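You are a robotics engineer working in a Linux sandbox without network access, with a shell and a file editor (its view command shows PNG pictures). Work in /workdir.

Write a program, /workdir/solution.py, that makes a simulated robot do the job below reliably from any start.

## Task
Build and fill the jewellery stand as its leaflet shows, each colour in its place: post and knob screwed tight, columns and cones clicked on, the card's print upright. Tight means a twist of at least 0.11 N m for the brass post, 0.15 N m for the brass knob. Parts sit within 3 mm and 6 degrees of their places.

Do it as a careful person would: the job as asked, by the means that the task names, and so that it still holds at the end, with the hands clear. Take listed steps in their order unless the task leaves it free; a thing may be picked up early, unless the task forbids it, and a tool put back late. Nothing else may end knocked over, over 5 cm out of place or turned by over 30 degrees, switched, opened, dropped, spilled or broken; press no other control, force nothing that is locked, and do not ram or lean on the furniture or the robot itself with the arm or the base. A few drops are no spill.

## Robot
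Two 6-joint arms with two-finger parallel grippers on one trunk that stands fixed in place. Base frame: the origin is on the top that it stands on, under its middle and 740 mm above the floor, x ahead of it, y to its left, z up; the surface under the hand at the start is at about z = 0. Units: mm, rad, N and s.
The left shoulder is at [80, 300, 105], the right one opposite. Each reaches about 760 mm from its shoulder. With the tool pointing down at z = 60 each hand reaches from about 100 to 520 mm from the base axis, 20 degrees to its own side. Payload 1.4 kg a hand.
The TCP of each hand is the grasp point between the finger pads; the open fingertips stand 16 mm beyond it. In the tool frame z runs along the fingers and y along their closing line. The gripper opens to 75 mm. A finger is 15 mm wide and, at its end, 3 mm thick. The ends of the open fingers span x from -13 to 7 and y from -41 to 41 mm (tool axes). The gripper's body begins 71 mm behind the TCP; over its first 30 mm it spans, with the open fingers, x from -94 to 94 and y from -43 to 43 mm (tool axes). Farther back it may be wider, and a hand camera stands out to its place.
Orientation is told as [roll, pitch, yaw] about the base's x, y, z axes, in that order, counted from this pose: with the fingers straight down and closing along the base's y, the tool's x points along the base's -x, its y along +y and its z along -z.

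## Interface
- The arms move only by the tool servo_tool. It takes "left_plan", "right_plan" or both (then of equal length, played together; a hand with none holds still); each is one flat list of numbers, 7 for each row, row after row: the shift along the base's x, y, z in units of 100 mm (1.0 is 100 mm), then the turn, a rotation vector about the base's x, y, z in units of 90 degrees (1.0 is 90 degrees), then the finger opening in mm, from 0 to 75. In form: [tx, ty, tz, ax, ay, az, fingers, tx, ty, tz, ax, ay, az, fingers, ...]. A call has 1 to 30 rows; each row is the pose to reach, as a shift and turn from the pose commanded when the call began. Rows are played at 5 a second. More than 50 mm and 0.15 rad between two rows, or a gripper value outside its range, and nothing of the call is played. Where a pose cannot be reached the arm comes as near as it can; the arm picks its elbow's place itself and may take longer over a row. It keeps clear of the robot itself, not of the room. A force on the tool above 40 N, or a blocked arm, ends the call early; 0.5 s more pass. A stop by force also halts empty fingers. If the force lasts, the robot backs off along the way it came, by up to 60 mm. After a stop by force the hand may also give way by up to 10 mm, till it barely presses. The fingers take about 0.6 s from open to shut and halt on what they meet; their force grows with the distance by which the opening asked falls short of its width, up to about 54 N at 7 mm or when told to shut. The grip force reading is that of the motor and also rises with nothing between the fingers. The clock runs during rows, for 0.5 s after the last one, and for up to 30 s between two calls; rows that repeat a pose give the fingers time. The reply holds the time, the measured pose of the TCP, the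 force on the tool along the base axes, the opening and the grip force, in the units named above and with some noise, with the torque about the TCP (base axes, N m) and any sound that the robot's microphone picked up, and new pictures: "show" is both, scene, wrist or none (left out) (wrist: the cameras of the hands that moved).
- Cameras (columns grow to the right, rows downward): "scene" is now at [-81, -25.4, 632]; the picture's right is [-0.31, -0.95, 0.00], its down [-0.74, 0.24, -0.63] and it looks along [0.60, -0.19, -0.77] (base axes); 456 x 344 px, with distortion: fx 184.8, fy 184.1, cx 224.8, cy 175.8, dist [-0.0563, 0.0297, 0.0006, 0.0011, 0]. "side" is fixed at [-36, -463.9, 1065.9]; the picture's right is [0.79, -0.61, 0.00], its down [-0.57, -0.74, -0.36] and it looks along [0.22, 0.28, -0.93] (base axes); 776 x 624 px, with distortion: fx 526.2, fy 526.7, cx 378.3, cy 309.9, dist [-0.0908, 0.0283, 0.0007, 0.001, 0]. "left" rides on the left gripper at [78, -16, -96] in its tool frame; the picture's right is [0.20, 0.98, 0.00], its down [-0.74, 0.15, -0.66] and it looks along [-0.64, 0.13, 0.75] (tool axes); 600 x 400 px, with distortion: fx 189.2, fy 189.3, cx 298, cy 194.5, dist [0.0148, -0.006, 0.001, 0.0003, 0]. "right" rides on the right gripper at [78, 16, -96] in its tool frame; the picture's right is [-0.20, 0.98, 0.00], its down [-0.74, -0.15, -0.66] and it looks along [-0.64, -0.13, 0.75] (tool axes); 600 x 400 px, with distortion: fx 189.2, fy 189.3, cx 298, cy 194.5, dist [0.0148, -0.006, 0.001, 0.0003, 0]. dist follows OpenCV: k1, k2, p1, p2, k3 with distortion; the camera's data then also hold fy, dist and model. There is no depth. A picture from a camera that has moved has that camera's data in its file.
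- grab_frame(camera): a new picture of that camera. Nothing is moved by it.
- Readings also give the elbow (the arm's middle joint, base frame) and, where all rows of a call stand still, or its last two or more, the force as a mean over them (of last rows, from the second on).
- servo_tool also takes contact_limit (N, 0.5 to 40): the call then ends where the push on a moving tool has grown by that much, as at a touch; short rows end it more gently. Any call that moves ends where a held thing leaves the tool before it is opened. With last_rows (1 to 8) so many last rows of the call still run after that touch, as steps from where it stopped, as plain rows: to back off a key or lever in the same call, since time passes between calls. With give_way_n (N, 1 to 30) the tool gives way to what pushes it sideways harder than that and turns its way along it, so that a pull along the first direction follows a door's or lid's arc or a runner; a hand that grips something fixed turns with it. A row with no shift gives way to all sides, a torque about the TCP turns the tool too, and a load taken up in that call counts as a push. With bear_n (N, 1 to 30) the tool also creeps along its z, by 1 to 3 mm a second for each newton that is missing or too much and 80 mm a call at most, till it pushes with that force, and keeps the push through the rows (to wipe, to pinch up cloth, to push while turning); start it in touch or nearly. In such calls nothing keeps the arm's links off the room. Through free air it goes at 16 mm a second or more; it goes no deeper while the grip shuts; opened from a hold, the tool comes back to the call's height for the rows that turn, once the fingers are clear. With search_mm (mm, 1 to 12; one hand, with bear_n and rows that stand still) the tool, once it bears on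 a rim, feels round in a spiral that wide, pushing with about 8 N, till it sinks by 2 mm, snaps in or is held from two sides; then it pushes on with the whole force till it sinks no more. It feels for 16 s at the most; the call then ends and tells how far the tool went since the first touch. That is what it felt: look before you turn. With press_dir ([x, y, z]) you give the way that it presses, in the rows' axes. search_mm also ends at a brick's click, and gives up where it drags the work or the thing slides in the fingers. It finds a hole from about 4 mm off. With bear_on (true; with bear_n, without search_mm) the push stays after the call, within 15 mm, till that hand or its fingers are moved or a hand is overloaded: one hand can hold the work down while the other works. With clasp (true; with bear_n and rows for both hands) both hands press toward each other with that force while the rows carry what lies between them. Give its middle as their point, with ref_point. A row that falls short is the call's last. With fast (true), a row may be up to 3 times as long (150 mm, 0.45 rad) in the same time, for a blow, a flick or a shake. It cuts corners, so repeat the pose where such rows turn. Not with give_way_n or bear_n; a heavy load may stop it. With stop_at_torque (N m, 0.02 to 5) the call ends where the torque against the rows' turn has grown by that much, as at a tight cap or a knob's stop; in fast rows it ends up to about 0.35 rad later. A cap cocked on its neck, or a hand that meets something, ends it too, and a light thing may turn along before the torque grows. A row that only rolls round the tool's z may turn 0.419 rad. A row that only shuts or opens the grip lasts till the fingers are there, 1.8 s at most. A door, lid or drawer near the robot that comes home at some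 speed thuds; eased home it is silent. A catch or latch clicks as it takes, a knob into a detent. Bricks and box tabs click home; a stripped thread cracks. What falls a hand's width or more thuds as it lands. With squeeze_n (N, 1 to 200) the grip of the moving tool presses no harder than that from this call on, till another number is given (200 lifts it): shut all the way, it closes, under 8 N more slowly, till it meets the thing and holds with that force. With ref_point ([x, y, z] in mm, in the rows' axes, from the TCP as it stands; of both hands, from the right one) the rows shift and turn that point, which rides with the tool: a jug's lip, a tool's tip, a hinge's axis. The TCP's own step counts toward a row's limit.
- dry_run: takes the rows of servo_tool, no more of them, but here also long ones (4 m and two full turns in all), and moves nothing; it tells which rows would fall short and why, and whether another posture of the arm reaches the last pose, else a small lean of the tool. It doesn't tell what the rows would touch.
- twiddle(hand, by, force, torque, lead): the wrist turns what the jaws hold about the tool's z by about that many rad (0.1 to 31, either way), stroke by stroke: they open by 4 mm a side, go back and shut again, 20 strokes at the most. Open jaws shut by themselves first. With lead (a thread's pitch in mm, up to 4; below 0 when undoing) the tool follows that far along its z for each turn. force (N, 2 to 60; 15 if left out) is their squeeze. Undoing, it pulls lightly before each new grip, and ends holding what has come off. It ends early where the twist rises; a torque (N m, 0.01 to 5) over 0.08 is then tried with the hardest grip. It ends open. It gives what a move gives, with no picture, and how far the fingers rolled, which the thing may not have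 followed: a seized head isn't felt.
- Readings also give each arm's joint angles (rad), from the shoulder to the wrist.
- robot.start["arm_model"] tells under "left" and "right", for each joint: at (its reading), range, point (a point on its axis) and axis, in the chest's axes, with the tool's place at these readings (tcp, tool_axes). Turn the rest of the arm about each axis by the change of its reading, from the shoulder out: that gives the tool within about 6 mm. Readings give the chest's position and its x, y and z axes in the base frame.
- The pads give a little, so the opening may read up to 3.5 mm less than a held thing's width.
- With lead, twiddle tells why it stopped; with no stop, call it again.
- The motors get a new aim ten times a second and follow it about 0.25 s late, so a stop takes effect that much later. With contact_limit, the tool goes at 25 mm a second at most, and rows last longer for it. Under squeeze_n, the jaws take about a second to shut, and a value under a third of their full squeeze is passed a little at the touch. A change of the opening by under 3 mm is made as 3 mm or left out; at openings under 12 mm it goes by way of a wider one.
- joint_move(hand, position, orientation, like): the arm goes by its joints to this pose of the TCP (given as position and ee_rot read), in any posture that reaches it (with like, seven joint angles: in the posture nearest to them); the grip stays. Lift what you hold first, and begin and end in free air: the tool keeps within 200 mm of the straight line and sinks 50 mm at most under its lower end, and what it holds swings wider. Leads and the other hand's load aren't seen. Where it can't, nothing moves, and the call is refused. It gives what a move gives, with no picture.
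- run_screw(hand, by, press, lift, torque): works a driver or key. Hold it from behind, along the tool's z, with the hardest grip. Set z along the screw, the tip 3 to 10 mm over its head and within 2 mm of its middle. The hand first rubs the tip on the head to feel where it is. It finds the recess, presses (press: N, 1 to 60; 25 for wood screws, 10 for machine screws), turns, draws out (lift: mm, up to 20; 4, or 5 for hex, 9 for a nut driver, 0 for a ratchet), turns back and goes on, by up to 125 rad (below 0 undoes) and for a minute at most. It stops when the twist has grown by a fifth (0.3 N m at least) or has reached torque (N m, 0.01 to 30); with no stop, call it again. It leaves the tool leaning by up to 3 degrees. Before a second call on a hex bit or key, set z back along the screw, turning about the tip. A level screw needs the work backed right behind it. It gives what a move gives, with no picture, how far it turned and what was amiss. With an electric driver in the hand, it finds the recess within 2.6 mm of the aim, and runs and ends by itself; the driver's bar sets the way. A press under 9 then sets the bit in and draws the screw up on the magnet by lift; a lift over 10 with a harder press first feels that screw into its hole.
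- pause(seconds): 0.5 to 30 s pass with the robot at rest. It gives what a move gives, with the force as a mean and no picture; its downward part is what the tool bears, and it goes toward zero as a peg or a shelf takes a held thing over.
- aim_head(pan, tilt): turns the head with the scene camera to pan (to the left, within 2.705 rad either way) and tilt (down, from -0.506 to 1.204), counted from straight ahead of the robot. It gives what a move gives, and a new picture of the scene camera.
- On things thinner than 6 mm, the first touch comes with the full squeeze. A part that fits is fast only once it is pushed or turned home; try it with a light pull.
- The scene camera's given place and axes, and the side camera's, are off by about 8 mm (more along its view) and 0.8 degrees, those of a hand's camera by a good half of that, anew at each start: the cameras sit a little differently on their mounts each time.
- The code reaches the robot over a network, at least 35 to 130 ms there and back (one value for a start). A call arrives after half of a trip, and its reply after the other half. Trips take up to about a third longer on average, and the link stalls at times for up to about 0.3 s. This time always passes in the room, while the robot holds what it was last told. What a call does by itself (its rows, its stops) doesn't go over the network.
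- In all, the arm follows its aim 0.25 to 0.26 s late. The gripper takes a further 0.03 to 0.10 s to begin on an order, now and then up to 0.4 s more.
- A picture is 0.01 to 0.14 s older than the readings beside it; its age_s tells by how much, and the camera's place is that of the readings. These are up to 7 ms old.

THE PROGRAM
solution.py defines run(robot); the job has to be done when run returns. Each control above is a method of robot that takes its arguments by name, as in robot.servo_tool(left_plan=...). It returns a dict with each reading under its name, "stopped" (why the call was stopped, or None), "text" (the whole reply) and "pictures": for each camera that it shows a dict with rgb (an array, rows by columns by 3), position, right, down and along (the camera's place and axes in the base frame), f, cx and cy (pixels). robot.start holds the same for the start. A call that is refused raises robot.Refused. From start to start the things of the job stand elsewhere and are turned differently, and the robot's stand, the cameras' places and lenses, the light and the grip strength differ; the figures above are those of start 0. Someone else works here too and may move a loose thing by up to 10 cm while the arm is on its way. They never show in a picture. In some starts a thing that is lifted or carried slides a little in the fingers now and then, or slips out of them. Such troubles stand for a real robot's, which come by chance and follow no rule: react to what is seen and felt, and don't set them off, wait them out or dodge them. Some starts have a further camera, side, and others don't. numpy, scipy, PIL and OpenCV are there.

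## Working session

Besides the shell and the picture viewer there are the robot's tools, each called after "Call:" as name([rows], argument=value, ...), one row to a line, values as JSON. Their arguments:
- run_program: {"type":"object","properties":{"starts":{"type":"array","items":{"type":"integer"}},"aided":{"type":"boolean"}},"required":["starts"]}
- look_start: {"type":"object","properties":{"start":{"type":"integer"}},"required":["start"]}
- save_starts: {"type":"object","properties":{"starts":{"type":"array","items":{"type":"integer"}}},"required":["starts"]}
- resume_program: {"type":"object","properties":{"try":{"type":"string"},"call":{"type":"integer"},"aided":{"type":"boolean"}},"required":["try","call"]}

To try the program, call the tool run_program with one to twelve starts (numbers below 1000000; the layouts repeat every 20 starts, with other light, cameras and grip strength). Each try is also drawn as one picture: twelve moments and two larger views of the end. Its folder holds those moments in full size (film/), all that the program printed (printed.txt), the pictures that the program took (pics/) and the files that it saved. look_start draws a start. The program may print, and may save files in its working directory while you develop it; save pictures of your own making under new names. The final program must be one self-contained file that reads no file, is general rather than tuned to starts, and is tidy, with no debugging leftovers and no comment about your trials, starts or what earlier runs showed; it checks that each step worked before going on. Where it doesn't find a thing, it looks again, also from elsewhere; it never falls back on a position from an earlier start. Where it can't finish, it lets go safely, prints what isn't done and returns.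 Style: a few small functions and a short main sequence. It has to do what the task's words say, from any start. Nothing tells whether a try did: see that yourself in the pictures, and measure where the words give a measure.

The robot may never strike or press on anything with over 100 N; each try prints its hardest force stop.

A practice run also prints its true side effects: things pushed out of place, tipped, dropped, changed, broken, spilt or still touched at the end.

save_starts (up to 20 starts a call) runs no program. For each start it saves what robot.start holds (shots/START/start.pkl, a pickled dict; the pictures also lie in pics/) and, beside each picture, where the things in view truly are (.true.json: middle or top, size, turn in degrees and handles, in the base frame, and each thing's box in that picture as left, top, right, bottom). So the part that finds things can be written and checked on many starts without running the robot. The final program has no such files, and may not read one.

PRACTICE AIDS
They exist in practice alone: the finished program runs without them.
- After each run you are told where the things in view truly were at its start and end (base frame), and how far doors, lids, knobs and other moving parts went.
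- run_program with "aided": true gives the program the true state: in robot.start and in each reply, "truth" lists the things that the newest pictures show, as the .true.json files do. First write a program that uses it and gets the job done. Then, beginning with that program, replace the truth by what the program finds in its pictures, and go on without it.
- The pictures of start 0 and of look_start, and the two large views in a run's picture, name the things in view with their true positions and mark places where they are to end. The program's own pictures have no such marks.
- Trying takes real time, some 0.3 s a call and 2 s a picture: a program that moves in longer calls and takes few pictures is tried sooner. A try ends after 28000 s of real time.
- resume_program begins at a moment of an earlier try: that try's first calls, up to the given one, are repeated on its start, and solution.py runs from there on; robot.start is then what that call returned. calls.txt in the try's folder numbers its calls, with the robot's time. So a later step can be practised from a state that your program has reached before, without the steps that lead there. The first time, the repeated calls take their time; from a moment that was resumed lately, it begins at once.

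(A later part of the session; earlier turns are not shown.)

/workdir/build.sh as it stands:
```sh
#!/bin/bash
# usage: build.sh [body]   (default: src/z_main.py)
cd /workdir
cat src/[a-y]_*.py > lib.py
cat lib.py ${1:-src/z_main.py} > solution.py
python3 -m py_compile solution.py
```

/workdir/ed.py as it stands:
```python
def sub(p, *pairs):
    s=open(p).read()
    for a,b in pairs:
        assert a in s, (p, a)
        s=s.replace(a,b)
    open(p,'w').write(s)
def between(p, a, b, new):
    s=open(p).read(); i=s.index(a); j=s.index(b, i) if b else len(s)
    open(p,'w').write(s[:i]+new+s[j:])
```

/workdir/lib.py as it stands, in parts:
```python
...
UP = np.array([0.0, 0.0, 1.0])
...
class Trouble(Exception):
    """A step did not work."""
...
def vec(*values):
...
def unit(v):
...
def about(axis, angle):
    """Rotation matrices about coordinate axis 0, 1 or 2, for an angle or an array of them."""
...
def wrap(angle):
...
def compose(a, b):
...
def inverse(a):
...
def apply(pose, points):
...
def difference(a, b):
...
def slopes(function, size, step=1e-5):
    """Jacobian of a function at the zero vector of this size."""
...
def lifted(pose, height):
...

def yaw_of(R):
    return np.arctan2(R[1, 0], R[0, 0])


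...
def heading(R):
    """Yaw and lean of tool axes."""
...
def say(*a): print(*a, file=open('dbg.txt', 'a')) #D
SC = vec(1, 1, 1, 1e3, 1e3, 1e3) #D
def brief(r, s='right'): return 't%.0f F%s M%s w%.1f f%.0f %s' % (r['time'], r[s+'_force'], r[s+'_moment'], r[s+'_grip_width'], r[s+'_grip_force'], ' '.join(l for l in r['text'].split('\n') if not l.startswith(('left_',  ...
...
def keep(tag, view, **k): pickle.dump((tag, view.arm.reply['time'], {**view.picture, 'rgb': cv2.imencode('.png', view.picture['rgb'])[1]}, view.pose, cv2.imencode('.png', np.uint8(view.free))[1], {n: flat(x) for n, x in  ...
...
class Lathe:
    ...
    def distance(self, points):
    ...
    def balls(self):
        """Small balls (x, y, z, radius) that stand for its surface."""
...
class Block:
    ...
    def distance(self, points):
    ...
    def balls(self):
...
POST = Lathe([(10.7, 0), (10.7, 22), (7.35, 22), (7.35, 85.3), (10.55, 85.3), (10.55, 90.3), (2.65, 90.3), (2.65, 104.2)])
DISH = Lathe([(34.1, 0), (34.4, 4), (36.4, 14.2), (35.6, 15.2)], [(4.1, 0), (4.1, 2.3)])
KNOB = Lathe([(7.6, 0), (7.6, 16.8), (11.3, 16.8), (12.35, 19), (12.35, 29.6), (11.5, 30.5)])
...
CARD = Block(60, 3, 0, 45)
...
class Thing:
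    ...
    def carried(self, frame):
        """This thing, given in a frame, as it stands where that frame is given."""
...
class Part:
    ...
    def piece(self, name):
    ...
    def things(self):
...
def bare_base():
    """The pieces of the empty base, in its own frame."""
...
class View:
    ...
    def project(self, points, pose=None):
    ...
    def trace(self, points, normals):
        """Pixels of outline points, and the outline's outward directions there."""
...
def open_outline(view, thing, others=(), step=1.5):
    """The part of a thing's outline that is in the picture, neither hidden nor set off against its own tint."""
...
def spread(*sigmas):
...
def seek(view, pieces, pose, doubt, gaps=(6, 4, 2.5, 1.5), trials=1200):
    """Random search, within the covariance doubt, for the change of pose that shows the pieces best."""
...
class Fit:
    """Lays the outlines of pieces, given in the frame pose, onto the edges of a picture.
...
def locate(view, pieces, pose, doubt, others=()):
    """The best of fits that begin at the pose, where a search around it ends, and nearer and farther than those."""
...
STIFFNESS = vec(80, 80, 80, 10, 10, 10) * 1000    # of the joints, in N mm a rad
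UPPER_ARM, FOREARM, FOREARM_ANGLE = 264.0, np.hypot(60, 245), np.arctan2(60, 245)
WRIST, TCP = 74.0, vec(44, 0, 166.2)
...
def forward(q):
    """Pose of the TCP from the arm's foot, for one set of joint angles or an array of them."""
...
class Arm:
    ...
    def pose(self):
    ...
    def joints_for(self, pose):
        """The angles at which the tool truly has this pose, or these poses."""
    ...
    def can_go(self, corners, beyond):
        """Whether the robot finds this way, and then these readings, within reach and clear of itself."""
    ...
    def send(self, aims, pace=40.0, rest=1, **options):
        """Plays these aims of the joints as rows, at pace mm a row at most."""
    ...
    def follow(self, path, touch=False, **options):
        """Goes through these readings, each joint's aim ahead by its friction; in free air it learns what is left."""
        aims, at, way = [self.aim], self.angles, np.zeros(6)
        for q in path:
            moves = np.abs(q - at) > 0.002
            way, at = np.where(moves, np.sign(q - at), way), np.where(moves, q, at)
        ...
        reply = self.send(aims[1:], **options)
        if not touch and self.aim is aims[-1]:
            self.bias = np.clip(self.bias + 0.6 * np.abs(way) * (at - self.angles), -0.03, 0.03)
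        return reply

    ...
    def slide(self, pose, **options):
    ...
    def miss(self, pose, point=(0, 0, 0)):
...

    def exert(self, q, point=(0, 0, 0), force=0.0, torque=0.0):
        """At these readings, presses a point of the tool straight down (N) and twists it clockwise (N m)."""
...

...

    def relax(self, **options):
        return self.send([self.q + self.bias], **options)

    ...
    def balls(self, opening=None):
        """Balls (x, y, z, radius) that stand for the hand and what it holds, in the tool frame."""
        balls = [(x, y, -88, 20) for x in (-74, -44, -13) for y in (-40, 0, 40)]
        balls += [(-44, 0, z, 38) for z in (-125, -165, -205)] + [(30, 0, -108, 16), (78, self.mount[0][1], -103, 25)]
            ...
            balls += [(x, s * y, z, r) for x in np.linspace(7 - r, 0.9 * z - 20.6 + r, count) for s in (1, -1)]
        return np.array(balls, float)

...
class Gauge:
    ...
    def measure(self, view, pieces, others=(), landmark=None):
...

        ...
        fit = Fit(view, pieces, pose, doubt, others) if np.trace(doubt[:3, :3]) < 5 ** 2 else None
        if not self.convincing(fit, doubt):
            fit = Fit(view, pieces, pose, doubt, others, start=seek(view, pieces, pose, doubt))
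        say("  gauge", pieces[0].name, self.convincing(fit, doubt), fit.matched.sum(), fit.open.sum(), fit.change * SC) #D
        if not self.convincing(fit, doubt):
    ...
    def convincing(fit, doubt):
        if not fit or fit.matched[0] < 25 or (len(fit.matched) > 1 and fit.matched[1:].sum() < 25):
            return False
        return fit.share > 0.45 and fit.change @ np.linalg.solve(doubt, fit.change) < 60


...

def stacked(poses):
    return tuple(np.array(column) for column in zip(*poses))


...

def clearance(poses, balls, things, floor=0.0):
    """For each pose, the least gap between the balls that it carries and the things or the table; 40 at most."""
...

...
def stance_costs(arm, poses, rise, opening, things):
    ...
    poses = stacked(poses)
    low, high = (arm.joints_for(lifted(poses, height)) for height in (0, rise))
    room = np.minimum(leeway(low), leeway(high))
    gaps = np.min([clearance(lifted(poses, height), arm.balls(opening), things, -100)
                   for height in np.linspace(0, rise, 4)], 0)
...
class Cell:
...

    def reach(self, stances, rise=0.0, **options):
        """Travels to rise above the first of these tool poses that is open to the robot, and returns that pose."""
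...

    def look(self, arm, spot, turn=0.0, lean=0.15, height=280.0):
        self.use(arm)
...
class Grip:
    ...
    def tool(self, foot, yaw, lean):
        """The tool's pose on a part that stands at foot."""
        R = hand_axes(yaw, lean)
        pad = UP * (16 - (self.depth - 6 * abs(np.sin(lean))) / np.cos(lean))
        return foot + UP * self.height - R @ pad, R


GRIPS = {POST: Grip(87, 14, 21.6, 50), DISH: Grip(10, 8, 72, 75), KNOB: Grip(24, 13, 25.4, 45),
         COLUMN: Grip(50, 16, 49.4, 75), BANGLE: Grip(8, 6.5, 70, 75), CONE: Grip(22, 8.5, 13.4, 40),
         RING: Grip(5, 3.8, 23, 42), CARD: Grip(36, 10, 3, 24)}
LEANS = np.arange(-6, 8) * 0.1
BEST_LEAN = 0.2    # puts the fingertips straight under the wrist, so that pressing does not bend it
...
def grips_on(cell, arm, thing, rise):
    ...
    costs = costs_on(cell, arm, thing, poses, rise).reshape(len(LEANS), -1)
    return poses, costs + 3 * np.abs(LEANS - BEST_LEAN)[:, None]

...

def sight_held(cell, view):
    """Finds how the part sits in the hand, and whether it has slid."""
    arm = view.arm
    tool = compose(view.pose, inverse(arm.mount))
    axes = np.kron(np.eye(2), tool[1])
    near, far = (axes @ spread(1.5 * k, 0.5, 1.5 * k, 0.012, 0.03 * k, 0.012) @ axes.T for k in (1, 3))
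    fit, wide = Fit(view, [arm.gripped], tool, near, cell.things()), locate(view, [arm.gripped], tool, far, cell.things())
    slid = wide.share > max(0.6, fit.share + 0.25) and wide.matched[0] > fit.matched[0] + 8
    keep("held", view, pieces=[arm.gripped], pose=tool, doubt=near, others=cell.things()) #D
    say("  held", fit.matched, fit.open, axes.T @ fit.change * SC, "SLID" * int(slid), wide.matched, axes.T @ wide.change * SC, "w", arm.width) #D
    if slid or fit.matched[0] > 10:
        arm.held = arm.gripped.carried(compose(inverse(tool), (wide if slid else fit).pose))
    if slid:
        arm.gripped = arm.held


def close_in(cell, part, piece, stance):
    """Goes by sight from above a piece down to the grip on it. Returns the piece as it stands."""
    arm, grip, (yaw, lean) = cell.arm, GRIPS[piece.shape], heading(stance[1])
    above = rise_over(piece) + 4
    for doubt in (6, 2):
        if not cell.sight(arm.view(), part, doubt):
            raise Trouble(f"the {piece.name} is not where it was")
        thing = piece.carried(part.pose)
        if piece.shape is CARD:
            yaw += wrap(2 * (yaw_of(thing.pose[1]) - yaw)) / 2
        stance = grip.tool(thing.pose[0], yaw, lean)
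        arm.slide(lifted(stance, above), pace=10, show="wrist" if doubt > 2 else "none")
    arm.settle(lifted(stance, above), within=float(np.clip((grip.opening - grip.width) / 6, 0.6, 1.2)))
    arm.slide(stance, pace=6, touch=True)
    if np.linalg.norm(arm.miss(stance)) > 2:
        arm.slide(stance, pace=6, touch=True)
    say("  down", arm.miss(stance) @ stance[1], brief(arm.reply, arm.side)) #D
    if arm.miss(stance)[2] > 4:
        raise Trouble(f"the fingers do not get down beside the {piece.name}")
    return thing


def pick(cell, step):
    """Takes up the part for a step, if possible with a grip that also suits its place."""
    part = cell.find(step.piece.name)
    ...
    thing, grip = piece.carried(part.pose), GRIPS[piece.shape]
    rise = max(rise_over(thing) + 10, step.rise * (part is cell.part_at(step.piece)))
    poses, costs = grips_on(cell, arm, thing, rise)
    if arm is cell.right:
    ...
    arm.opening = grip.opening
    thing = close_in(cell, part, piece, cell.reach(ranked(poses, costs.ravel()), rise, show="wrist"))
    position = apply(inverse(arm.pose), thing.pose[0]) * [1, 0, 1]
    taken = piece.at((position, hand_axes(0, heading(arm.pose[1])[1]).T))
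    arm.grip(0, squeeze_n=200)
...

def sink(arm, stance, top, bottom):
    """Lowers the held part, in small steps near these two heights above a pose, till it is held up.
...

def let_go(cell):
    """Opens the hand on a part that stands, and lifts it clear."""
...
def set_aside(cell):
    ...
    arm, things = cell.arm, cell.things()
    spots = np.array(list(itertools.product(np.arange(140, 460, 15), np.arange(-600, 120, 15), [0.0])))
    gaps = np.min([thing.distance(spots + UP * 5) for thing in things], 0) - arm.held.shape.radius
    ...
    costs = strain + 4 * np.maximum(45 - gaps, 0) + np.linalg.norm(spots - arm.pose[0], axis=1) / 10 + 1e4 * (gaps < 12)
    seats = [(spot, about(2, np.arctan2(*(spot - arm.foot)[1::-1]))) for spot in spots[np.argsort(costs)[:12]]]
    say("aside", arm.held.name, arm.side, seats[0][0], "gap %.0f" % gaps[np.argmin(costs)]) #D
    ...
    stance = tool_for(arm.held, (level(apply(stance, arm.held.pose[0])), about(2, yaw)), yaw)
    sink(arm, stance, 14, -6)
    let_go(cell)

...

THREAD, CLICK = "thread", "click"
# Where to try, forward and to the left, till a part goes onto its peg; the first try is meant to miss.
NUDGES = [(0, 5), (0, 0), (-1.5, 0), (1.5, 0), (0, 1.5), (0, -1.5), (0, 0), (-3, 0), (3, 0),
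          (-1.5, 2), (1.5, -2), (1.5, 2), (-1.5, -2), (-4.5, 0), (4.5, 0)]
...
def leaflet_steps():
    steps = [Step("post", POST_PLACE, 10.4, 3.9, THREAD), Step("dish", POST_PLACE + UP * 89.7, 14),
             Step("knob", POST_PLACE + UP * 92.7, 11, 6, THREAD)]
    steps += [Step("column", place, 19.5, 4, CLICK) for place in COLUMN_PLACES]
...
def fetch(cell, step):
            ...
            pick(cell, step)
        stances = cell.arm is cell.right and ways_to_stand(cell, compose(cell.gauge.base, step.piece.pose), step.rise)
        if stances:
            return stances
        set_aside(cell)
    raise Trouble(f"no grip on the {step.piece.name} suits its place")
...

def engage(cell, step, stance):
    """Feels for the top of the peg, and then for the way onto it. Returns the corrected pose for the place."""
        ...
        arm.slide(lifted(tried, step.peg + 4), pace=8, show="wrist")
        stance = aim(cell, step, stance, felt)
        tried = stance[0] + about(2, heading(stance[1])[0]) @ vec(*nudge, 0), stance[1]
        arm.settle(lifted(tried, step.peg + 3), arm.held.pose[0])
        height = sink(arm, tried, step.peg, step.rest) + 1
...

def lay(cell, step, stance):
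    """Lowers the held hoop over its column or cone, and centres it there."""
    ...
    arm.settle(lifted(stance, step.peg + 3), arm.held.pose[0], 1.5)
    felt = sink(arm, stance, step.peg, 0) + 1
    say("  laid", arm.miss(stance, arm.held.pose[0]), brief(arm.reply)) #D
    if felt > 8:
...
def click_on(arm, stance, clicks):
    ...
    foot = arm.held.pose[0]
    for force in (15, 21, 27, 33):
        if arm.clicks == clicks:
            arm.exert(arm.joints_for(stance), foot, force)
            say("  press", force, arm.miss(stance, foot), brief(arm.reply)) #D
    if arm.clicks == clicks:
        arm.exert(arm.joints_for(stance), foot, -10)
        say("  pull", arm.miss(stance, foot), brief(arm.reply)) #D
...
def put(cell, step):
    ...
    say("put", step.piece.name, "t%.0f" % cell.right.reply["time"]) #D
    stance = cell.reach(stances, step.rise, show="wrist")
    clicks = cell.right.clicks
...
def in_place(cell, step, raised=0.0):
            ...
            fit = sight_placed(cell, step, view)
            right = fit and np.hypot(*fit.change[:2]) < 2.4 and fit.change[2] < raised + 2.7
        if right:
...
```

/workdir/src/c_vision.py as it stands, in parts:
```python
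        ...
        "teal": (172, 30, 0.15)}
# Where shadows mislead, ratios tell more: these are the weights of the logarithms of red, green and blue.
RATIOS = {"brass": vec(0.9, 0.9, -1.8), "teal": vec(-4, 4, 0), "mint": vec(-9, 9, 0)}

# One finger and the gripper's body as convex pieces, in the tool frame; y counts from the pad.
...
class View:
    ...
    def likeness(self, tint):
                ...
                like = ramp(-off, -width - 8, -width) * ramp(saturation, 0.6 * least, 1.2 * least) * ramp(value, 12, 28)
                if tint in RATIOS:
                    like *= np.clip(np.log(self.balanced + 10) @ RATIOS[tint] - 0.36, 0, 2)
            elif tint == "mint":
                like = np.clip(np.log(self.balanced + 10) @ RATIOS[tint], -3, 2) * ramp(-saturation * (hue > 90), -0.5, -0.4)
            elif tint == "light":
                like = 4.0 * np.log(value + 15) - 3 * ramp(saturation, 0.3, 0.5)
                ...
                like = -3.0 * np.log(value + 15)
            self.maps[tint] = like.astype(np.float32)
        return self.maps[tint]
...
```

```bash
cd /workdir; ./build.sh x7.py; python3 - <<'E'
import vw, bench
from lib import *
from mont import mont
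ims=[];lab=[]
for n in range(4,14):
    V=[v for v in vw.views('015',n,['gauge'],'slab')]
    for v in V:
        k=v.k; f=Fit(v,k['pieces'],k['pose'],k['doubt'],k['others'])
        print(n,round(v.t),round(f.share,2),f.matched,f.open,v.pose[0][2].round())
        if len(ims)<4 and v is V[0]:
            im=cv2.resize(v.picture['rgb'][...,::-1],None,fx=1.3,fy=1.3)
            T=[p.carried(f.pose) for p in k['pieces']]
            for t in T:
                for a in v.project(open_outline(v,t,T+k['others'],4)[0]): cv2.circle(im,tuple(np.round(a*1.3).astype(int)),1,(0,0,255),-1)
            ims.append(im);lab.append(str(n))
mont(ims,'v/m.png',2,1,lab)
E
```

```text
4 1276 0.0 [0 0 0 0 0 0 0 0 0 0 0] [0 0 0 0 0 0 0 0 0 0 0] 261.0
6 975 0.38 [22 19  0  0  0  0  0  0 53  0 29] [73 94  0  0  0  0  0  0 83  0 73] 126.0
6 1024 0.36 [21 16  0  0  0  0  0  0 60  0 29] [ 75  96   0   0   0   0   0   0 107   0  76] 126.0
6 1311 0.47 [28 36  0  0  0  0  0  0 20  0 51] [67 84  0  0  0  0  0  0 43  0 95] 158.0
6 1362 0.47 [28 38  0  0  0  0  0  0 26  0 53] [69 91  0  0  0  0  0  0 55  0 93] 156.0
6 1414 0.48 [30 39  0  0  0  0  0  0 30  0 55] [71 93  0  0  0  0  0  0 60  0 99] 155.0
7 1053 0.45 [32 37  0  0  0  0  0  0 80  0 11] [ 77  90   0   0   0   0   0   0 121   0  67] 127.0
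7 1105 0.45 [32 34  0  0  0  0  0  0 83  0 16] [ 78  93   0   0   0   0   0   0 124   0  72] 126.0
7 1161 0.43 [29 26  0  0  0  0  0  0 87  0 12] [ 79  93   0   0   0   0   0   0 124   0  65] 123.0
7 1217 0.47 [36 39  0  0  0  0  0  0 82  0  9] [ 79  92   0   0   0   0   0   0 123   0  57] 126.0
7 1884 0.0 [0 0 0 0 0 0 0 0 0 0 0] [0 0 0 0 0 0 0 0 0 0 0] 261.0
8 460 0.0 [0 0 0 0 0 0 0 0] [0 0 0 0 0 0 0 0] 266.0
8 618 0.0 [0 0 0 0 0 0 0 0] [0 0 0 0 0 0 0 0] 262.0
9 347 0.0 [0 0 0 0 0 0 0 0] [0 0 0 0 0 0 0 0] 268.0
9 504 0.0 [0 0 0 0 0 0 0 0] [0 0 0 0 0 0 0 0] 270.0
12 1174 0.0 [0 0 0 0 0 0 0 0 0 0 0] [0 0 0 0 0 0 0 0 0 0 0] 266.0
```

View /workdir/v/m.png

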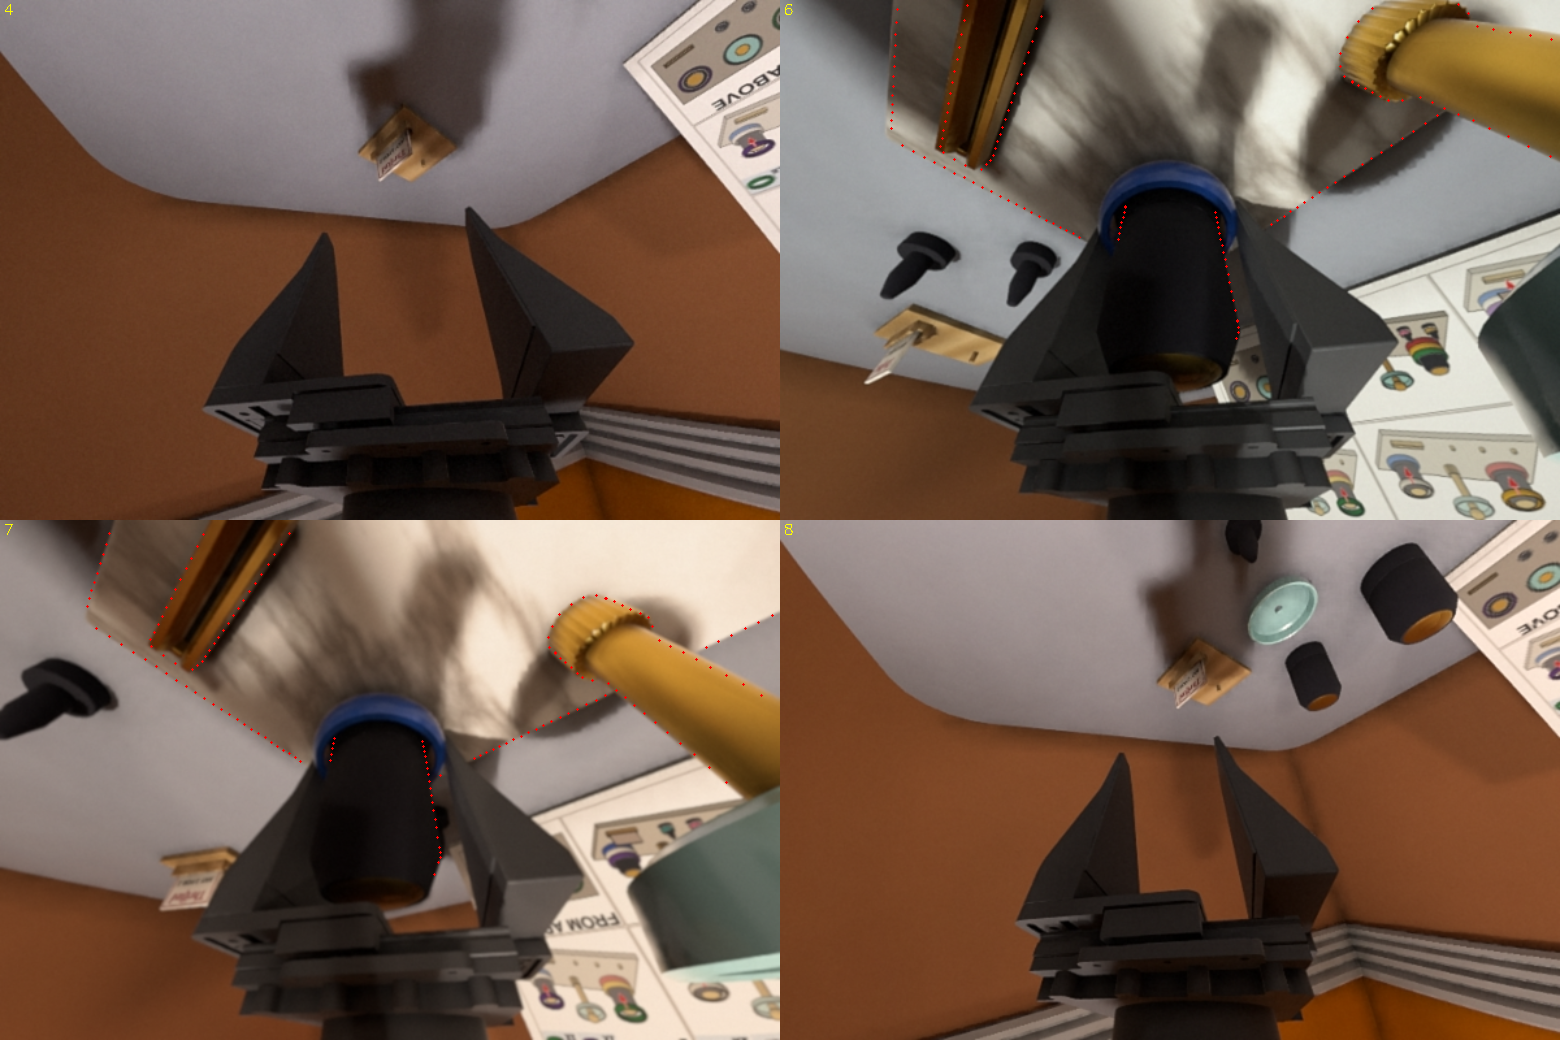

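```bash
cd /workdir; python3 bench.py "sight:teal ring" "held:teal ring" sight:dish held:dish sight:knob held:post 2>&1 | cut -c1-100; python3 - <<'E'
from ed import *
sub('src/c_vision.py',
('''# Where shadows mislead, ratios tell more: these are the weights of the logarithms of red, green and blue.
RATIOS = {"brass": vec(0.9, 0.9, -1.8), "teal": vec(-4, 4, 0), "mint": vec(-9, 9, 0)}
''','''# Where shadows mislead, ratios tell more: the weights of the logarithms of red, green and blue, and the least that counts.
RATIOS = {"brass": (vec(0.9, 0.9, -1.8), 0.36), "teal": (vec(-4, 4, 0), -1.5), "mint": (vec(-9, 9, 0), -3)}
'''),
('''                if tint in RATIOS:
                    like *= np.clip(np.log(self.balanced + 10) @ RATIOS[tint] - 0.36, 0, 2)
            elif tint == "mint":
                like = np.clip(np.log(self.balanced + 10) @ RATIOS[tint], -3, 2) * ramp(-saturation * (hue > 90), -0.5, -0.4)
''','''            elif tint == "mint":
                like = ramp(-saturation * (hue > 90), -0.5, -0.4)
'''),
('''            self.maps[tint] = like.astype''','''            if tint in RATIOS:
                weights, least = RATIOS[tint]
                like = np.clip(np.log(self.balanced + 10) @ weights - max(least, 0), min(least, 0), 2 * like)
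            self.maps[tint] = like.astype'''))
E
./build.sh x7.py;  python3 bench.py "sight:teal ring" "held:teal ring" sight:dish held:dish sight:knob held:post 2>&1 | cut -c1-100
```

```text
sight:teal ring    n 10 share 0.72 min 0.43  <.6: 4 matched  81 halo 0.20 change [-0.3  0.   2.8 -0.
held:teal ring     n 10 share 0.81 min 0.55  <.6: 1 matched  41 halo -0.05 change [ 0.   0.2 -0.5  3
sight:dish         n 16 share 0.84 min 0.10  <.6: 2 matched 179 halo -0.11 change [-0.7  1.1  2.6 -4
held:dish          n 16 share 0.72 min 0.49  <.6: 3 matched 104 halo 0.04 change [  0.1  -0.2   0.4 
sight:knob         n 15 share 0.93 min 0.40  <.6: 1 matched 104 halo 0.07 change [-1.  -0.   0.1 -1.
held:post          n 20 share 0.82 min 0.65  <.6: 0 matched 119 halo -0.10 change [-1.5  0.  -0.8  0
sight:teal ring    n 10 share 0.81 min 0.62  <.6: 0 matched  89 halo 0.19 change [-0.5 -0.5  3.2  0.
held:teal ring     n 10 share 0.92 min 0.78  <.6: 0 matched  48 halo -0.06 change [ 0.1  0.1 -0.6  5
sight:dish         n 16 share 0.84 min 0.10  <.6: 2 matched 179 halo -0.11 change [-0.7  1.1  2.6 -4
held:dish          n 16 share 0.72 min 0.49  <.6: 3 matched 104 halo 0.04 change [  0.1  -0.2   0.4 
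sight:knob         n 15 share 0.93 min 0.40  <.6: 1 matched 104 halo 0.07 change [-1.  -0.   0.1 -1.
held:post          n 20 share 0.82 min 0.65  <.6: 0 matched 119 halo -0.09 change [-1.5  0.1 -0.8  0
```

```bash
cd /workdir; python3 - <<'E'
from ed import *
sub('src/a_geom.py',
('''def yaw_of(R):''','''def over(pose, rise):
    """From where the hand comes down to this pose, or these: straight, or from the front if it leans far back."""
    x = pose[1][..., 0]
    return pose[0] + rise * (UP - 0.5 * level(x) * (x[..., 2:] > 0.6)), pose[1]


def level(v):
    return v * [1, 1, 0]


def stacked(poses):
    return tuple(np.array(column) for column in zip(*poses))


def yaw_of(R):'''))
between('src/e_plan.py','def stacked','def clearance','')
sub('src/e_plan.py',
('''    low, high = (arm.joints_for(lifted(poses, height)) for height in (0, rise))''','''    low, high = (arm.joints_for(over(poses, height)) for height in (0, rise))'''),
('''clearance(lifted(poses, height), arm.balls(opening)''','''clearance(over(poses, height), arm.balls(opening)'''))
sub('src/d_arm.py',
('''        if not touch and self.aim is aims[-1]:
''','''        pickle.dump((self.side, touch, self.aim is aims[-1], start, np.array(path[-2:]), way, at, aims[-1], self.q, self.angles, self.bias, options.get("pace", 40), self.held.name if self.held else ""), open("moves.pkl", "ab")) #D
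        if not touch and self.aim is aims[-1]:
'''),
('''        aims, at, way = [self.aim], self.angles, np.zeros(6)
''','''        aims, at, way = [self.aim], self.angles, np.zeros(6)
        start = np.array([self.aim, self.q]) #D
'''))
between('src/d_arm.py','    def exert(','    def relax(','''    def sink(self, pose, heights, point=(0, 0, 0), give=4.0):
        """Lowers a point of the tool through these heights above a pose, till it is held up by more than give mm.

        Returns the height at which it touches.
        """
        reached = np.inf
        for height in heights:
            self.slide(lifted(pose, height), pace=5, touch=True)
            before, reached = reached, self.miss(pose, point)[2]
            say("    sink %.1f %.1f" % (height, reached), self.reply[self.side + "_force"]) #D
            if reached > max(before - 1, height + give):
                break
        return reached + YIELD

    def straining(self, q, point=(0, 0, 0), force=0.0, torque=0.0):
        """The aim that, at these readings, presses a point of the tool down (N) and twists it clockwise (N m)."""
        def work(change):
            moved = forward(q + change)
            return -force * apply(moved, point)[2] - 1000 * torque * difference(moved, forward(q))[5]

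        return q + self.bias + slopes(work, 6) / STIFFNESS

    def exert(self, q, **load):
        return self.send([self.straining(q, **load)], pace=6, rest=3)

''')
between('src/d_arm.py','        balls = [(x, y, -88, 20)','        return np.array(balls, float)','''        balls = [(x, y, -81, 10) for x in np.linspace(-84, -3, 5) for y in (-33, 0, 33)]
        balls += [(x, y, -97, 20) for x in (-74, -44, -13) for y in (-23, 23)]
        balls += [(-44, 0, z, 38) for z in (-125, -165, -205)] + [(30, 0, -108, 16), (78, self.mount[0][1], -103, 25)]
        for z, count in ((14, 2), (5, 3), (-6, 4), (-18, 5), (-31, 5), (-44, 6), (-57, 6)):
            r = np.interp(-z, (-16, 15, 52), (2.5, 6.5, 22)) / 2
            y = (self.opening if opening is None else opening) / 2 + r
            balls += [(x, s * y, z, r) for x in np.linspace(7 - r, 1.1 * z - 25.6 + r, count) for s in (1, -1)]
''')
sub('src/d_arm.py',
('''UPPER_ARM, FOREARM, FOREARM_ANGLE =''','''YIELD = 1.0    # mm by which the readings go on at a touch
UPPER_ARM, FOREARM, FOREARM_ANGLE ='''),
('''        if not self.convincing(fit, doubt):
            fit = Fit(view, pieces, pose, doubt, others, start=seek(view, pieces, pose, doubt))
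''','''        if not fit or fit.share < 0.6:
            other = Fit(view, pieces, pose, doubt, others, start=seek(view, pieces, pose, doubt))
            fit = fit if fit and other.matched.sum() < 1.1 * fit.matched.sum() else other
'''),
('''        if not fit or fit.matched[0] < 25 or (len(fit.matched) > 1 and fit.matched[1:].sum() < 25):
            return False
        return fit.share > 0.45 and fit.change @ np.linalg.solve(doubt, fit.change) < 60
''','''        """Whether enough of the first piece and of the others match; an unlikely change has to match better."""
        if fit.matched[0] < 18 or (len(fit.matched) > 1 and fit.matched[1:].sum() < 25):
            return False
        surprise = fit.change @ np.linalg.solve(doubt, fit.change)
        return surprise < 60 and fit.share > (0.3 if surprise < 20 and np.trace(doubt[:3, :3]) < 5 ** 2 else 0.45)
'''))
between('src/f_cell.py','    def reach(self','    def look(self','''    def way_to(self, stance, rise, force):
        """The corners of a way to rise above a tool pose, and what speaks against it; 100 rules it out.

        There has to be room to go down from there and to press with this force, if possible with some to spare.
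        """
        arm = self.arm
        near = [thing.top for part in self.loose for thing in part.things()
                if min(np.linalg.norm(thing.pose[0] - pose[0]) for pose in (stance, arm.pose)) < 280]
        corners, lack = route(arm, over(stance, rise), self.things(), max(near, default=0) + 12)
        for spare in (6, 0) if lack < 100 else ():
            inward = stance[0] - spare * unit(level(stance[0] - arm.foot)), stance[1]
            beyond = list(arm.joints_for(stacked([over(inward, rise), inward])))
            beyond += [arm.straining(beyond[-1], arm.held.pose[0], force)] if force else []
            if arm.can_go(corners, beyond):
                return corners, max(lack, 0) + 3 * (6 - spare)
        return None, 100

    def reach(self, stances, rise=0.0, force=0.0, **options):
        """Travels to rise above the first of these tool poses that is open to the robot, and returns that pose."""
        ways, self.hover = [], 0.0
        for stance in itertools.islice(stances, 200):
            ways.append((stance, *self.way_to(stance, rise, force)))
            if ways[-1][2] < 8 or sum(way[2] < 100 for way in ways) > 25:
                break
        stance, corners, cost = min(ways, key=lambda way: way[2] // 4, default=(None, None, 100))
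        if cost >= 100:
            raise Trouble("the arm finds no way")
        say("  reach", [w[0] is stance for w in ways].index(True), "lack %.0f" % cost, stance[0], "yaw %.2f lean %.2f" % heading(stance[1]), "top %.0f" % forward(np.array(corners))[0][:, 2].max()) #D
        self.arm.follow(corners, **options)
        self.hover = stance[0][2] + rise
        return stance

    def withdraw(self, **options):
        """Lifts the hand back to the height from which it came down."""
        pose = self.arm.pose
        self.arm.slide(over(pose, max(self.hover - pose[0][2], 0)), pace=10, **options)

''')
sub('src/g_hand.py',
('''        """The tool's pose on a part that stands at foot."""''','''        """The tool's pose on a part that stands at foot; higher, if the fingers' heel would meet the table."""'''),
('''        return foot + UP * self.height - R @ pad, R
''','''        return foot + UP * max(self.height, 7 + (R @ (pad - HEEL))[2]) - R @ pad, R
'''),
('''GRIPS = {POST: Grip(87, 14, 21.6, 50), DISH: Grip(10, 8, 72, 75), KNOB: Grip(24, 13, 25.4, 45),''',
'''HEEL = vec(-94, 0, -61)
GRIPS = {POST: Grip(87.5, 14, 21.3, 50), DISH: Grip(10, 8, 72, 75), KNOB: Grip(24, 13, 25, 45),'''),
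('LEANS = np.arange(-6, 8) * 0.1','LEANS = np.arange(-9, 8) * 0.1'),
('''    return poses, costs + 3 * np.abs(LEANS - BEST_LEAN)[:, None]''','''    return poses, costs + (3 * np.abs(LEANS - BEST_LEAN) + 100 * (LEANS < -0.65) * (grip.height < 15))[:, None]'''))
between('src/g_hand.py','def sight_held(','def pick(','''def sight_held(cell, view):
    """Finds how the part sits in the hand, and whether it has slid."""
    arm = view.arm
    tool = compose(view.pose, inverse(arm.mount))
    axes = np.kron(np.eye(2), tool[1])
    near, far = (axes @ spread(1.5 * k, 0.5, 1.5 * k, 0.012, 0.03 * k, 0.012) @ axes.T for k in (1, 3))
    fit, wide = Fit(view, [arm.gripped], tool, near, cell.things()), locate(view, [arm.gripped], tool, far, cell.things())
    slid = wide.share > max(0.6, fit.share + 0.15) and wide.matched[0] > fit.matched[0] + 8
    keep("held", view, pieces=[arm.gripped], pose=tool, doubt=near, others=cell.things()) #D
    say("  held", fit.matched, fit.open, axes.T @ fit.change * SC, "SLID" * int(slid), wide.matched, axes.T @ wide.change * SC, "w", arm.width) #D
    if slid or fit.matched[0] > 10:
        arm.held = arm.gripped.carried(compose(inverse(tool), (wide if slid else fit).pose))
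    if slid:
        arm.gripped = arm.held


def close_in(cell, part, piece, stance):
    """Goes by sight to just above the grip on a piece, and returns that grip."""
    arm, grip, (yaw, lean) = cell.arm, GRIPS[piece.shape], heading(stance[1])
    for doubt in (6, 2):
        if not cell.sight(arm.view(), part, doubt):
            raise Trouble(f"the {piece.name} is not where it was")
        foot, R = piece.carried(part.pose).pose
        if piece.shape is CARD:
            yaw += wrap(2 * (yaw_of(R) - yaw)) / 2
        stance = grip.tool(foot, yaw, lean)
        arm.slide(over(stance, rise_over(piece) + 4), pace=10, show="wrist" if doubt > 2 else "none")
    arm.settle(over(stance, rise_over(piece) + 4), within=float(np.clip((grip.opening - grip.width) / 6, 0.6, 1.2)))
    return stance


def go_down(arm, part, piece, stance, on_floor):
    """Lowers the open fingers round a piece. Beside a flat one they feel for the floor, which corrects its place."""
    grip = GRIPS[piece.shape]
    if on_floor and grip.height < 15:
        felt = arm.sink(stance, np.arange(rise_over(piece), -20, -3)) + grip.height - grip.depth
        say("  floor %.1f" % felt) #D
        if felt > 10:
            raise Trouble(f"the fingers do not get down beside the {piece.name}")
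        ray = apply(stance, arm.mount[0]) - part.pose[0]
        stance, part.pose = ((pose[0] + felt * ray / ray[2], pose[1]) for pose in (stance, part.pose))
    else:
        arm.slide(stance, pace=6, touch=True)
    if arm.miss(stance)[2] < grip.depth:
        arm.settle(stance, within=2)
    say("  down", arm.miss(stance) @ stance[1], brief(arm.reply, arm.side)) #D
    if arm.miss(stance)[2] > 4:
        raise Trouble(f"the fingers do not get down beside the {piece.name}")


''')
sub('src/g_hand.py',
('''    rise = max(rise_over(thing) + 10, step.rise * (part is cell.part_at(step.piece)))
''','''    on_place = part is cell.part_at(step.piece)
    rise = max(rise_over(thing) + 10, step.rise * on_place)
'''),
('''    thing = close_in(cell, part, piece, cell.reach(ranked(poses, costs.ravel()), rise, show="wrist"))
    position = apply(inverse(arm.pose), thing.pose[0]) * [1, 0, 1]
''','''    stance = close_in(cell, part, piece, cell.reach(ranked(poses, costs.ravel()), rise, show="wrist"))
    go_down(arm, part, piece, stance, not on_place)
    position = apply(inverse(arm.pose), piece.carried(part.pose).pose[0]) * [1, 0, 1]
'''),
('''itertools.product(np.arange(140, 460, 15)''','''itertools.product(np.arange(80, 460, 15)'''),
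('''for spot in spots[np.argsort(costs)[:12]]]''','''for spot in ranked(spots, costs / 100)]'''),
('''    sink(arm, stance, 14, -6)
''','''    arm.sink(stance, np.arange(11, -17, -3), arm.held.pose[0])
'''))
between('src/g_hand.py','def sink(','def let_go(','''def lower(arm, stance, top, bottom):
    """Lowers the held part, in small steps near these two heights above a pose. Returns the height at which it touches."""
    heights = [height for height in np.arange(top - 3, bottom - 10, -3.0) if not bottom + 8 < height < top - 13]
    return arm.sink(stance, heights, arm.held.pose[0], 2.5 if arm.held.shape is POST else 3.5)


''')
sub('src/h_steps.py',
('POST_PLACE + UP * 89.7, 14)','POST_PLACE + UP * 90.3, 14)'),('POST_PLACE + UP * 92.7, 11, 6','POST_PLACE + UP * 92.6, 11.5, 6'),
('''        stances = cell.arm is cell.right and ways_to_stand(cell, compose(cell.gauge.base, step.piece.pose), step.rise)
        if stances:
            return stances
''','''        stances = cell.arm is cell.right and ways_to_stand(cell, compose(cell.gauge.base, step.piece.pose), step.rise)
        if stances and not (step.fastening and abs(heading(stances[0][1])[1] - BEST_LEAN) > 0.45):
            return stances
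'''),
('''    stance = cell.reach(stances, step.rise, show="wrist")''','''    stance = cell.reach(stances, step.rise, PUSHES[-2] * (step.fastening == CLICK), show="wrist")'''),
('''    for force in (15, 21, 27, 33):''','''    for force in PUSHES:'''),
('''arm.exert(arm.joints_for(stance), foot, force)''','''arm.exert(arm.joints_for(stance), point=foot, force=force)'''),
('''arm.exert(arm.joints_for(stance), foot, -10)''','''arm.exert(arm.joints_for(stance), point=foot, force=-10)'''),
('''THREAD, CLICK = "thread", "click"
''','''THREAD, CLICK = "thread", "click"
PUSHES = (15, 21, 27, 33)    # N, tried in turn till a part clicks
'''),
('''    felt = sink(arm, stance, step.peg, 0) + 1
''','''    felt = lower(arm, stance, step.peg, 0)
'''),
('''        stance = aim(cell, step, stance, felt)
        arm.settle(lifted(stance, 1.5), arm.held.pose[0])
''','''        first = stance #D
        stance = aim(cell, step, stance, felt)
        say("  second", (stance[0] - first[0]) @ about(2, heading(stance[1])[0]), "felt %.1f" % felt, "yaw %.2f" % (heading(stance[1])[0] - yaw_of(cell.gauge.base[1]))) #D
        arm.settle(lifted(stance, 1.5), arm.held.pose[0])
'''),
('''np.hypot(*fit.change[:2]) < 2.4 and fit.change[2] < raised + 2.7''','''np.hypot(*fit.change[:2]) < 2.4 and -3.5 < fit.change[2] < raised + 2.7'''))
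between('src/h_steps.py','def engage(','def lay(','''def shifted(stance, forward_left):
    return stance[0] + about(2, heading(stance[1])[0]) @ vec(*forward_left, 0), stance[1]


def stance_below(arm, stance):
    """The pose, shifted sideways to where the held part is."""
    return stance[0] + level(arm.miss(stance, arm.held.pose[0])), stance[1]


def draw_along(arm, stance, height):
    """Draws the card, which stands on an end of its slot, to and fro till it drops. Returns its new height."""
    for shift in np.r_[-1.5:-8:-1.5, -3:8:1.5]:
        arm.slide(lifted(shifted(stance, (shift, 0)), height - 6), pace=2, touch=True)
        say("    draw", shift, arm.miss(stance, arm.held.pose[0]) @ about(2, heading(stance[1])[0])) #D
        if arm.miss(stance, arm.held.pose[0])[2] < height - 3.5:
            return lower(arm, stance_below(arm, stance), height - 3, 0)
    return height


def engage(cell, step, stance):
    """Feels for the top of the peg, and then for the way onto it. Returns the corrected pose for the place."""
    arm, felt = cell.right, 0.0
    tried = stance = aim(cell, step, stance)
    for nudge in NUDGES:
        arm.slide(lifted(tried, step.peg + 4), pace=8, show="wrist")
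        stance = aim(cell, step, stance, felt)
        tried = shifted(stance, nudge)
        arm.settle(lifted(tried, step.peg + 3), arm.held.pose[0])
        height = lower(arm, tried, step.peg, step.rest)
        say("  peck", nudge, "at", arm.miss(stance, arm.held.pose[0]) @ about(2, heading(stance[1])[0]), "depth %.1f felt %.1f" % (step.peg - height, felt), brief(arm.reply)) #D
        if nudge is NUDGES[0] or height > step.peg + 2:
            say("  touching", arm.miss(aim(cell, step, stance), arm.held.pose[0]) @ about(2, heading(stance[1])[0])) #D
            felt += np.clip(height - step.peg, -5, 5)
            tried = lifted(tried, np.clip(height - step.peg, -2, 5))
            continue
        if step.piece.shape is CARD and 4 < height < step.peg - 2:
            height = draw_along(arm, tried, height)
        if height < step.rest + min(0.5 * (step.peg - step.rest), 4):
            seen = aim(cell, step, stance) #D
            say("  engaged", arm.miss(seen, arm.held.pose[0]) @ about(2, heading(stance[1])[0]), "ray", (lambda r: r / r[2])(seen[1] @ (arm.mount[0] - arm.held.pose[0]) @ about(2, heading(stance[1])[0]))) #D
            if np.linalg.norm(level(arm.miss(aim(cell, step, stance, felt), arm.held.pose[0]))) < 6:
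                return stance_below(arm, stance)
    raise Trouble(f"the {step.piece.name} does not go on")


''')
E
./build.sh x7.py; grep -n "sink(" src/*.py; cat > t_plan.py <<'E'
import pickle, time
from lib import *
class R:
    class Refused(Exception): pass
    def __init__(s,n): s.start=pickle.load(open(f'shots/{n}/start.pkl','rb'))
c=Cell(R(4)); c.gauge.base=(vec(330,-241,0),about(2,np.radians(-80))); c.arm=arm=c.right
S=leaflet_steps()
for b,y in (((330,-241),-80),((259,-230),-73),((262,-245),-108),((333,-227),-108),((290,-240),-90)):
    c.gauge.base=(vec(*b,0),about(2,np.radians(y))); c.built=bare_base(); out=[]
    for s in S:
        th=s.piece.carried(c.gauge.base); t=time.time()
        P,C=grips_on(c,arm,th,s.rise); i=np.argmin(C[11]); 
        gap=min(clearance(stacked([over(P[11*C.shape[1]+i],h)]),arm.balls(GRIPS[th.shape].opening),[o for o in c.things() if o.distance(th.pose[0])>5],-100)[0] for h in np.linspace(0,s.rise,6))
        out.append('%s %.0f/%.0f/g%.0f/n%d'%(s.piece.name[:4],C.min(),C[11].min(),gap,(C[11]<100).sum())); c.built.append(s.piece)
    print(b,y,' '.join(out),'%.2f'%(time.time()-t))
E
python3 t_plan.py
```

```text
src/d_arm.py:188:    def sink(self, pose, heights, point=(0, 0, 0), give=4.0):
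src/g_hand.py:106:        felt = arm.sink(stance, np.arange(rise_over(piece), -20, -3)) + grip.height - grip.depth
src/g_hand.py:154:    return arm.sink(stance, heights, arm.held.pose[0], 2.5 if arm.held.shape is POST else 3.5)
src/g_hand.py:179:    arm.sink(stance, np.arange(11, -17, -3), arm.held.pose[0])
(330, -241) -80 post 0/0/g40/n15 dish 0/0/g40/n13 knob 0/0/g40/n12 colu 0/0/g21/n9 colu 0/1/g14/n9 red  0/0/g19/n6 blue 1/1/g12/n5 yell 0/0/g18/n7 whit 0/1/g12/n7 gree 0/0/g19/n9 purp 0/1/g12/n9 cone 0/0/g17/n9 cone 1/1/g20/n9 cone 1/2/g11/n7 gold 1/1/g12/n8 pink 1/1/g12/n9 teal 2/3/g10/n7 card 1/1/g24/n2 0.02
(259, -230) -73 post 0/0/g40/n16 dish 0/0/g40/n14 knob 0/0/g40/n13 colu 0/0/g16/n10 colu 0/0/g15/n11 red  0/0/g14/n6 blue 1/3/g8/n7 yell 0/0/g16/n6 whit 1/3/g8/n7 gree 0/0/g19/n10 purp 0/0/g16/n11 cone 0/0/g20/n9 cone 1/1/g21/n9 cone 2/2/g12/n8 gold 1/1/g12/n9 pink 2/2/g12/n9 teal 3/3/g11/n7 card 1/1/g24/n1 0.02
(262, -245) -108 post 0/0/g40/n16 dish 0/0/g40/n14 knob 0/0/g40/n12 colu 0/0/g20/n10 colu 0/0/g15/n8 red  0/0/g18/n7 blue 1/2/g10/n5 yell 0/0/g18/n8 whit 1/1/g13/n6 gree 0/0/g18/n10 purp 1/1/g14/n8 cone 0/0/g17/n8 cone 0/0/g21/n8 cone 1/2/g12/n7 gold 1/1/g12/n8 pink 1/1/g12/n9 teal 2/2/g11/n7 card 1/1/g32/n2 0.02
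(333, -227) -108 post 0/0/g40/n16 dish 0/0/g40/n13 knob 0/0/g40/n12 colu 0/0/g20/n11 colu 1/1/g15/n8 red  0/0/g18/n6 blue 1/2/g10/n5 yell 0/0/g18/n7 whit 1/1/g13/n6 gree 0/0/g18/n9 purp 1/1/g14/n8 cone 0/0/g17/n9 cone 0/0/g21/n8 cone 1/2/g12/n7 gold 1/1/g12/n9 pink 1/1/g12/n9 teal 2/2/g11/n7 card 1/1/g32/n2 0.02
(290, -240) -90 post 0/0/g40/n15 dish 0/0/g40/n14 knob 0/0/g40/n13 colu 0/0/g18/n9 colu 0/0/g18/n10 red  0/0/g16/n6 blue 1/4/g7/n5 yell 0/0/g16/n5 whit 1/3/g8/n6 gree 0/0/g19/n9 purp 0/0/g16/n10 cone 0/0/g20/n8 cone 0/0/g14/n8 cone 1/2/g12/n7 gold 1/1/g12/n8 pink 1/1/g12/n8 teal 2/2/g11/n7 card 1/1/g24/n2 0.02
```

```bash
cd /workdir
python3 - <<'E'
import ast,builtins
src=open('/workdir/solution.py').read(); t=ast.parse(src)
defined={n.id for n in ast.walk(t) if isinstance(n,ast.Name) and isinstance(n.ctx,ast.Store)}|{n.name for n in ast.walk(t) if isinstance(n,(ast.FunctionDef,ast.ClassDef))}|{a.arg for n in ast.walk(t) if isinstance(n,ast.arguments) for a in n.args+n.kwonlyargs+[x for x in (n.vararg,n.kwarg) if x]}|{(a.asname or a.name) for n in ast.walk(t) if isinstance(n,(ast.Import,ast.ImportFrom)) for a in n.names}|{n.name for n in ast.walk(t) if isinstance(n,ast.ExceptHandler)}
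print({n.id for n in ast.walk(t) if isinstance(n,ast.Name)}-defined-set(dir(builtins)))
E
```

```text
set()
```

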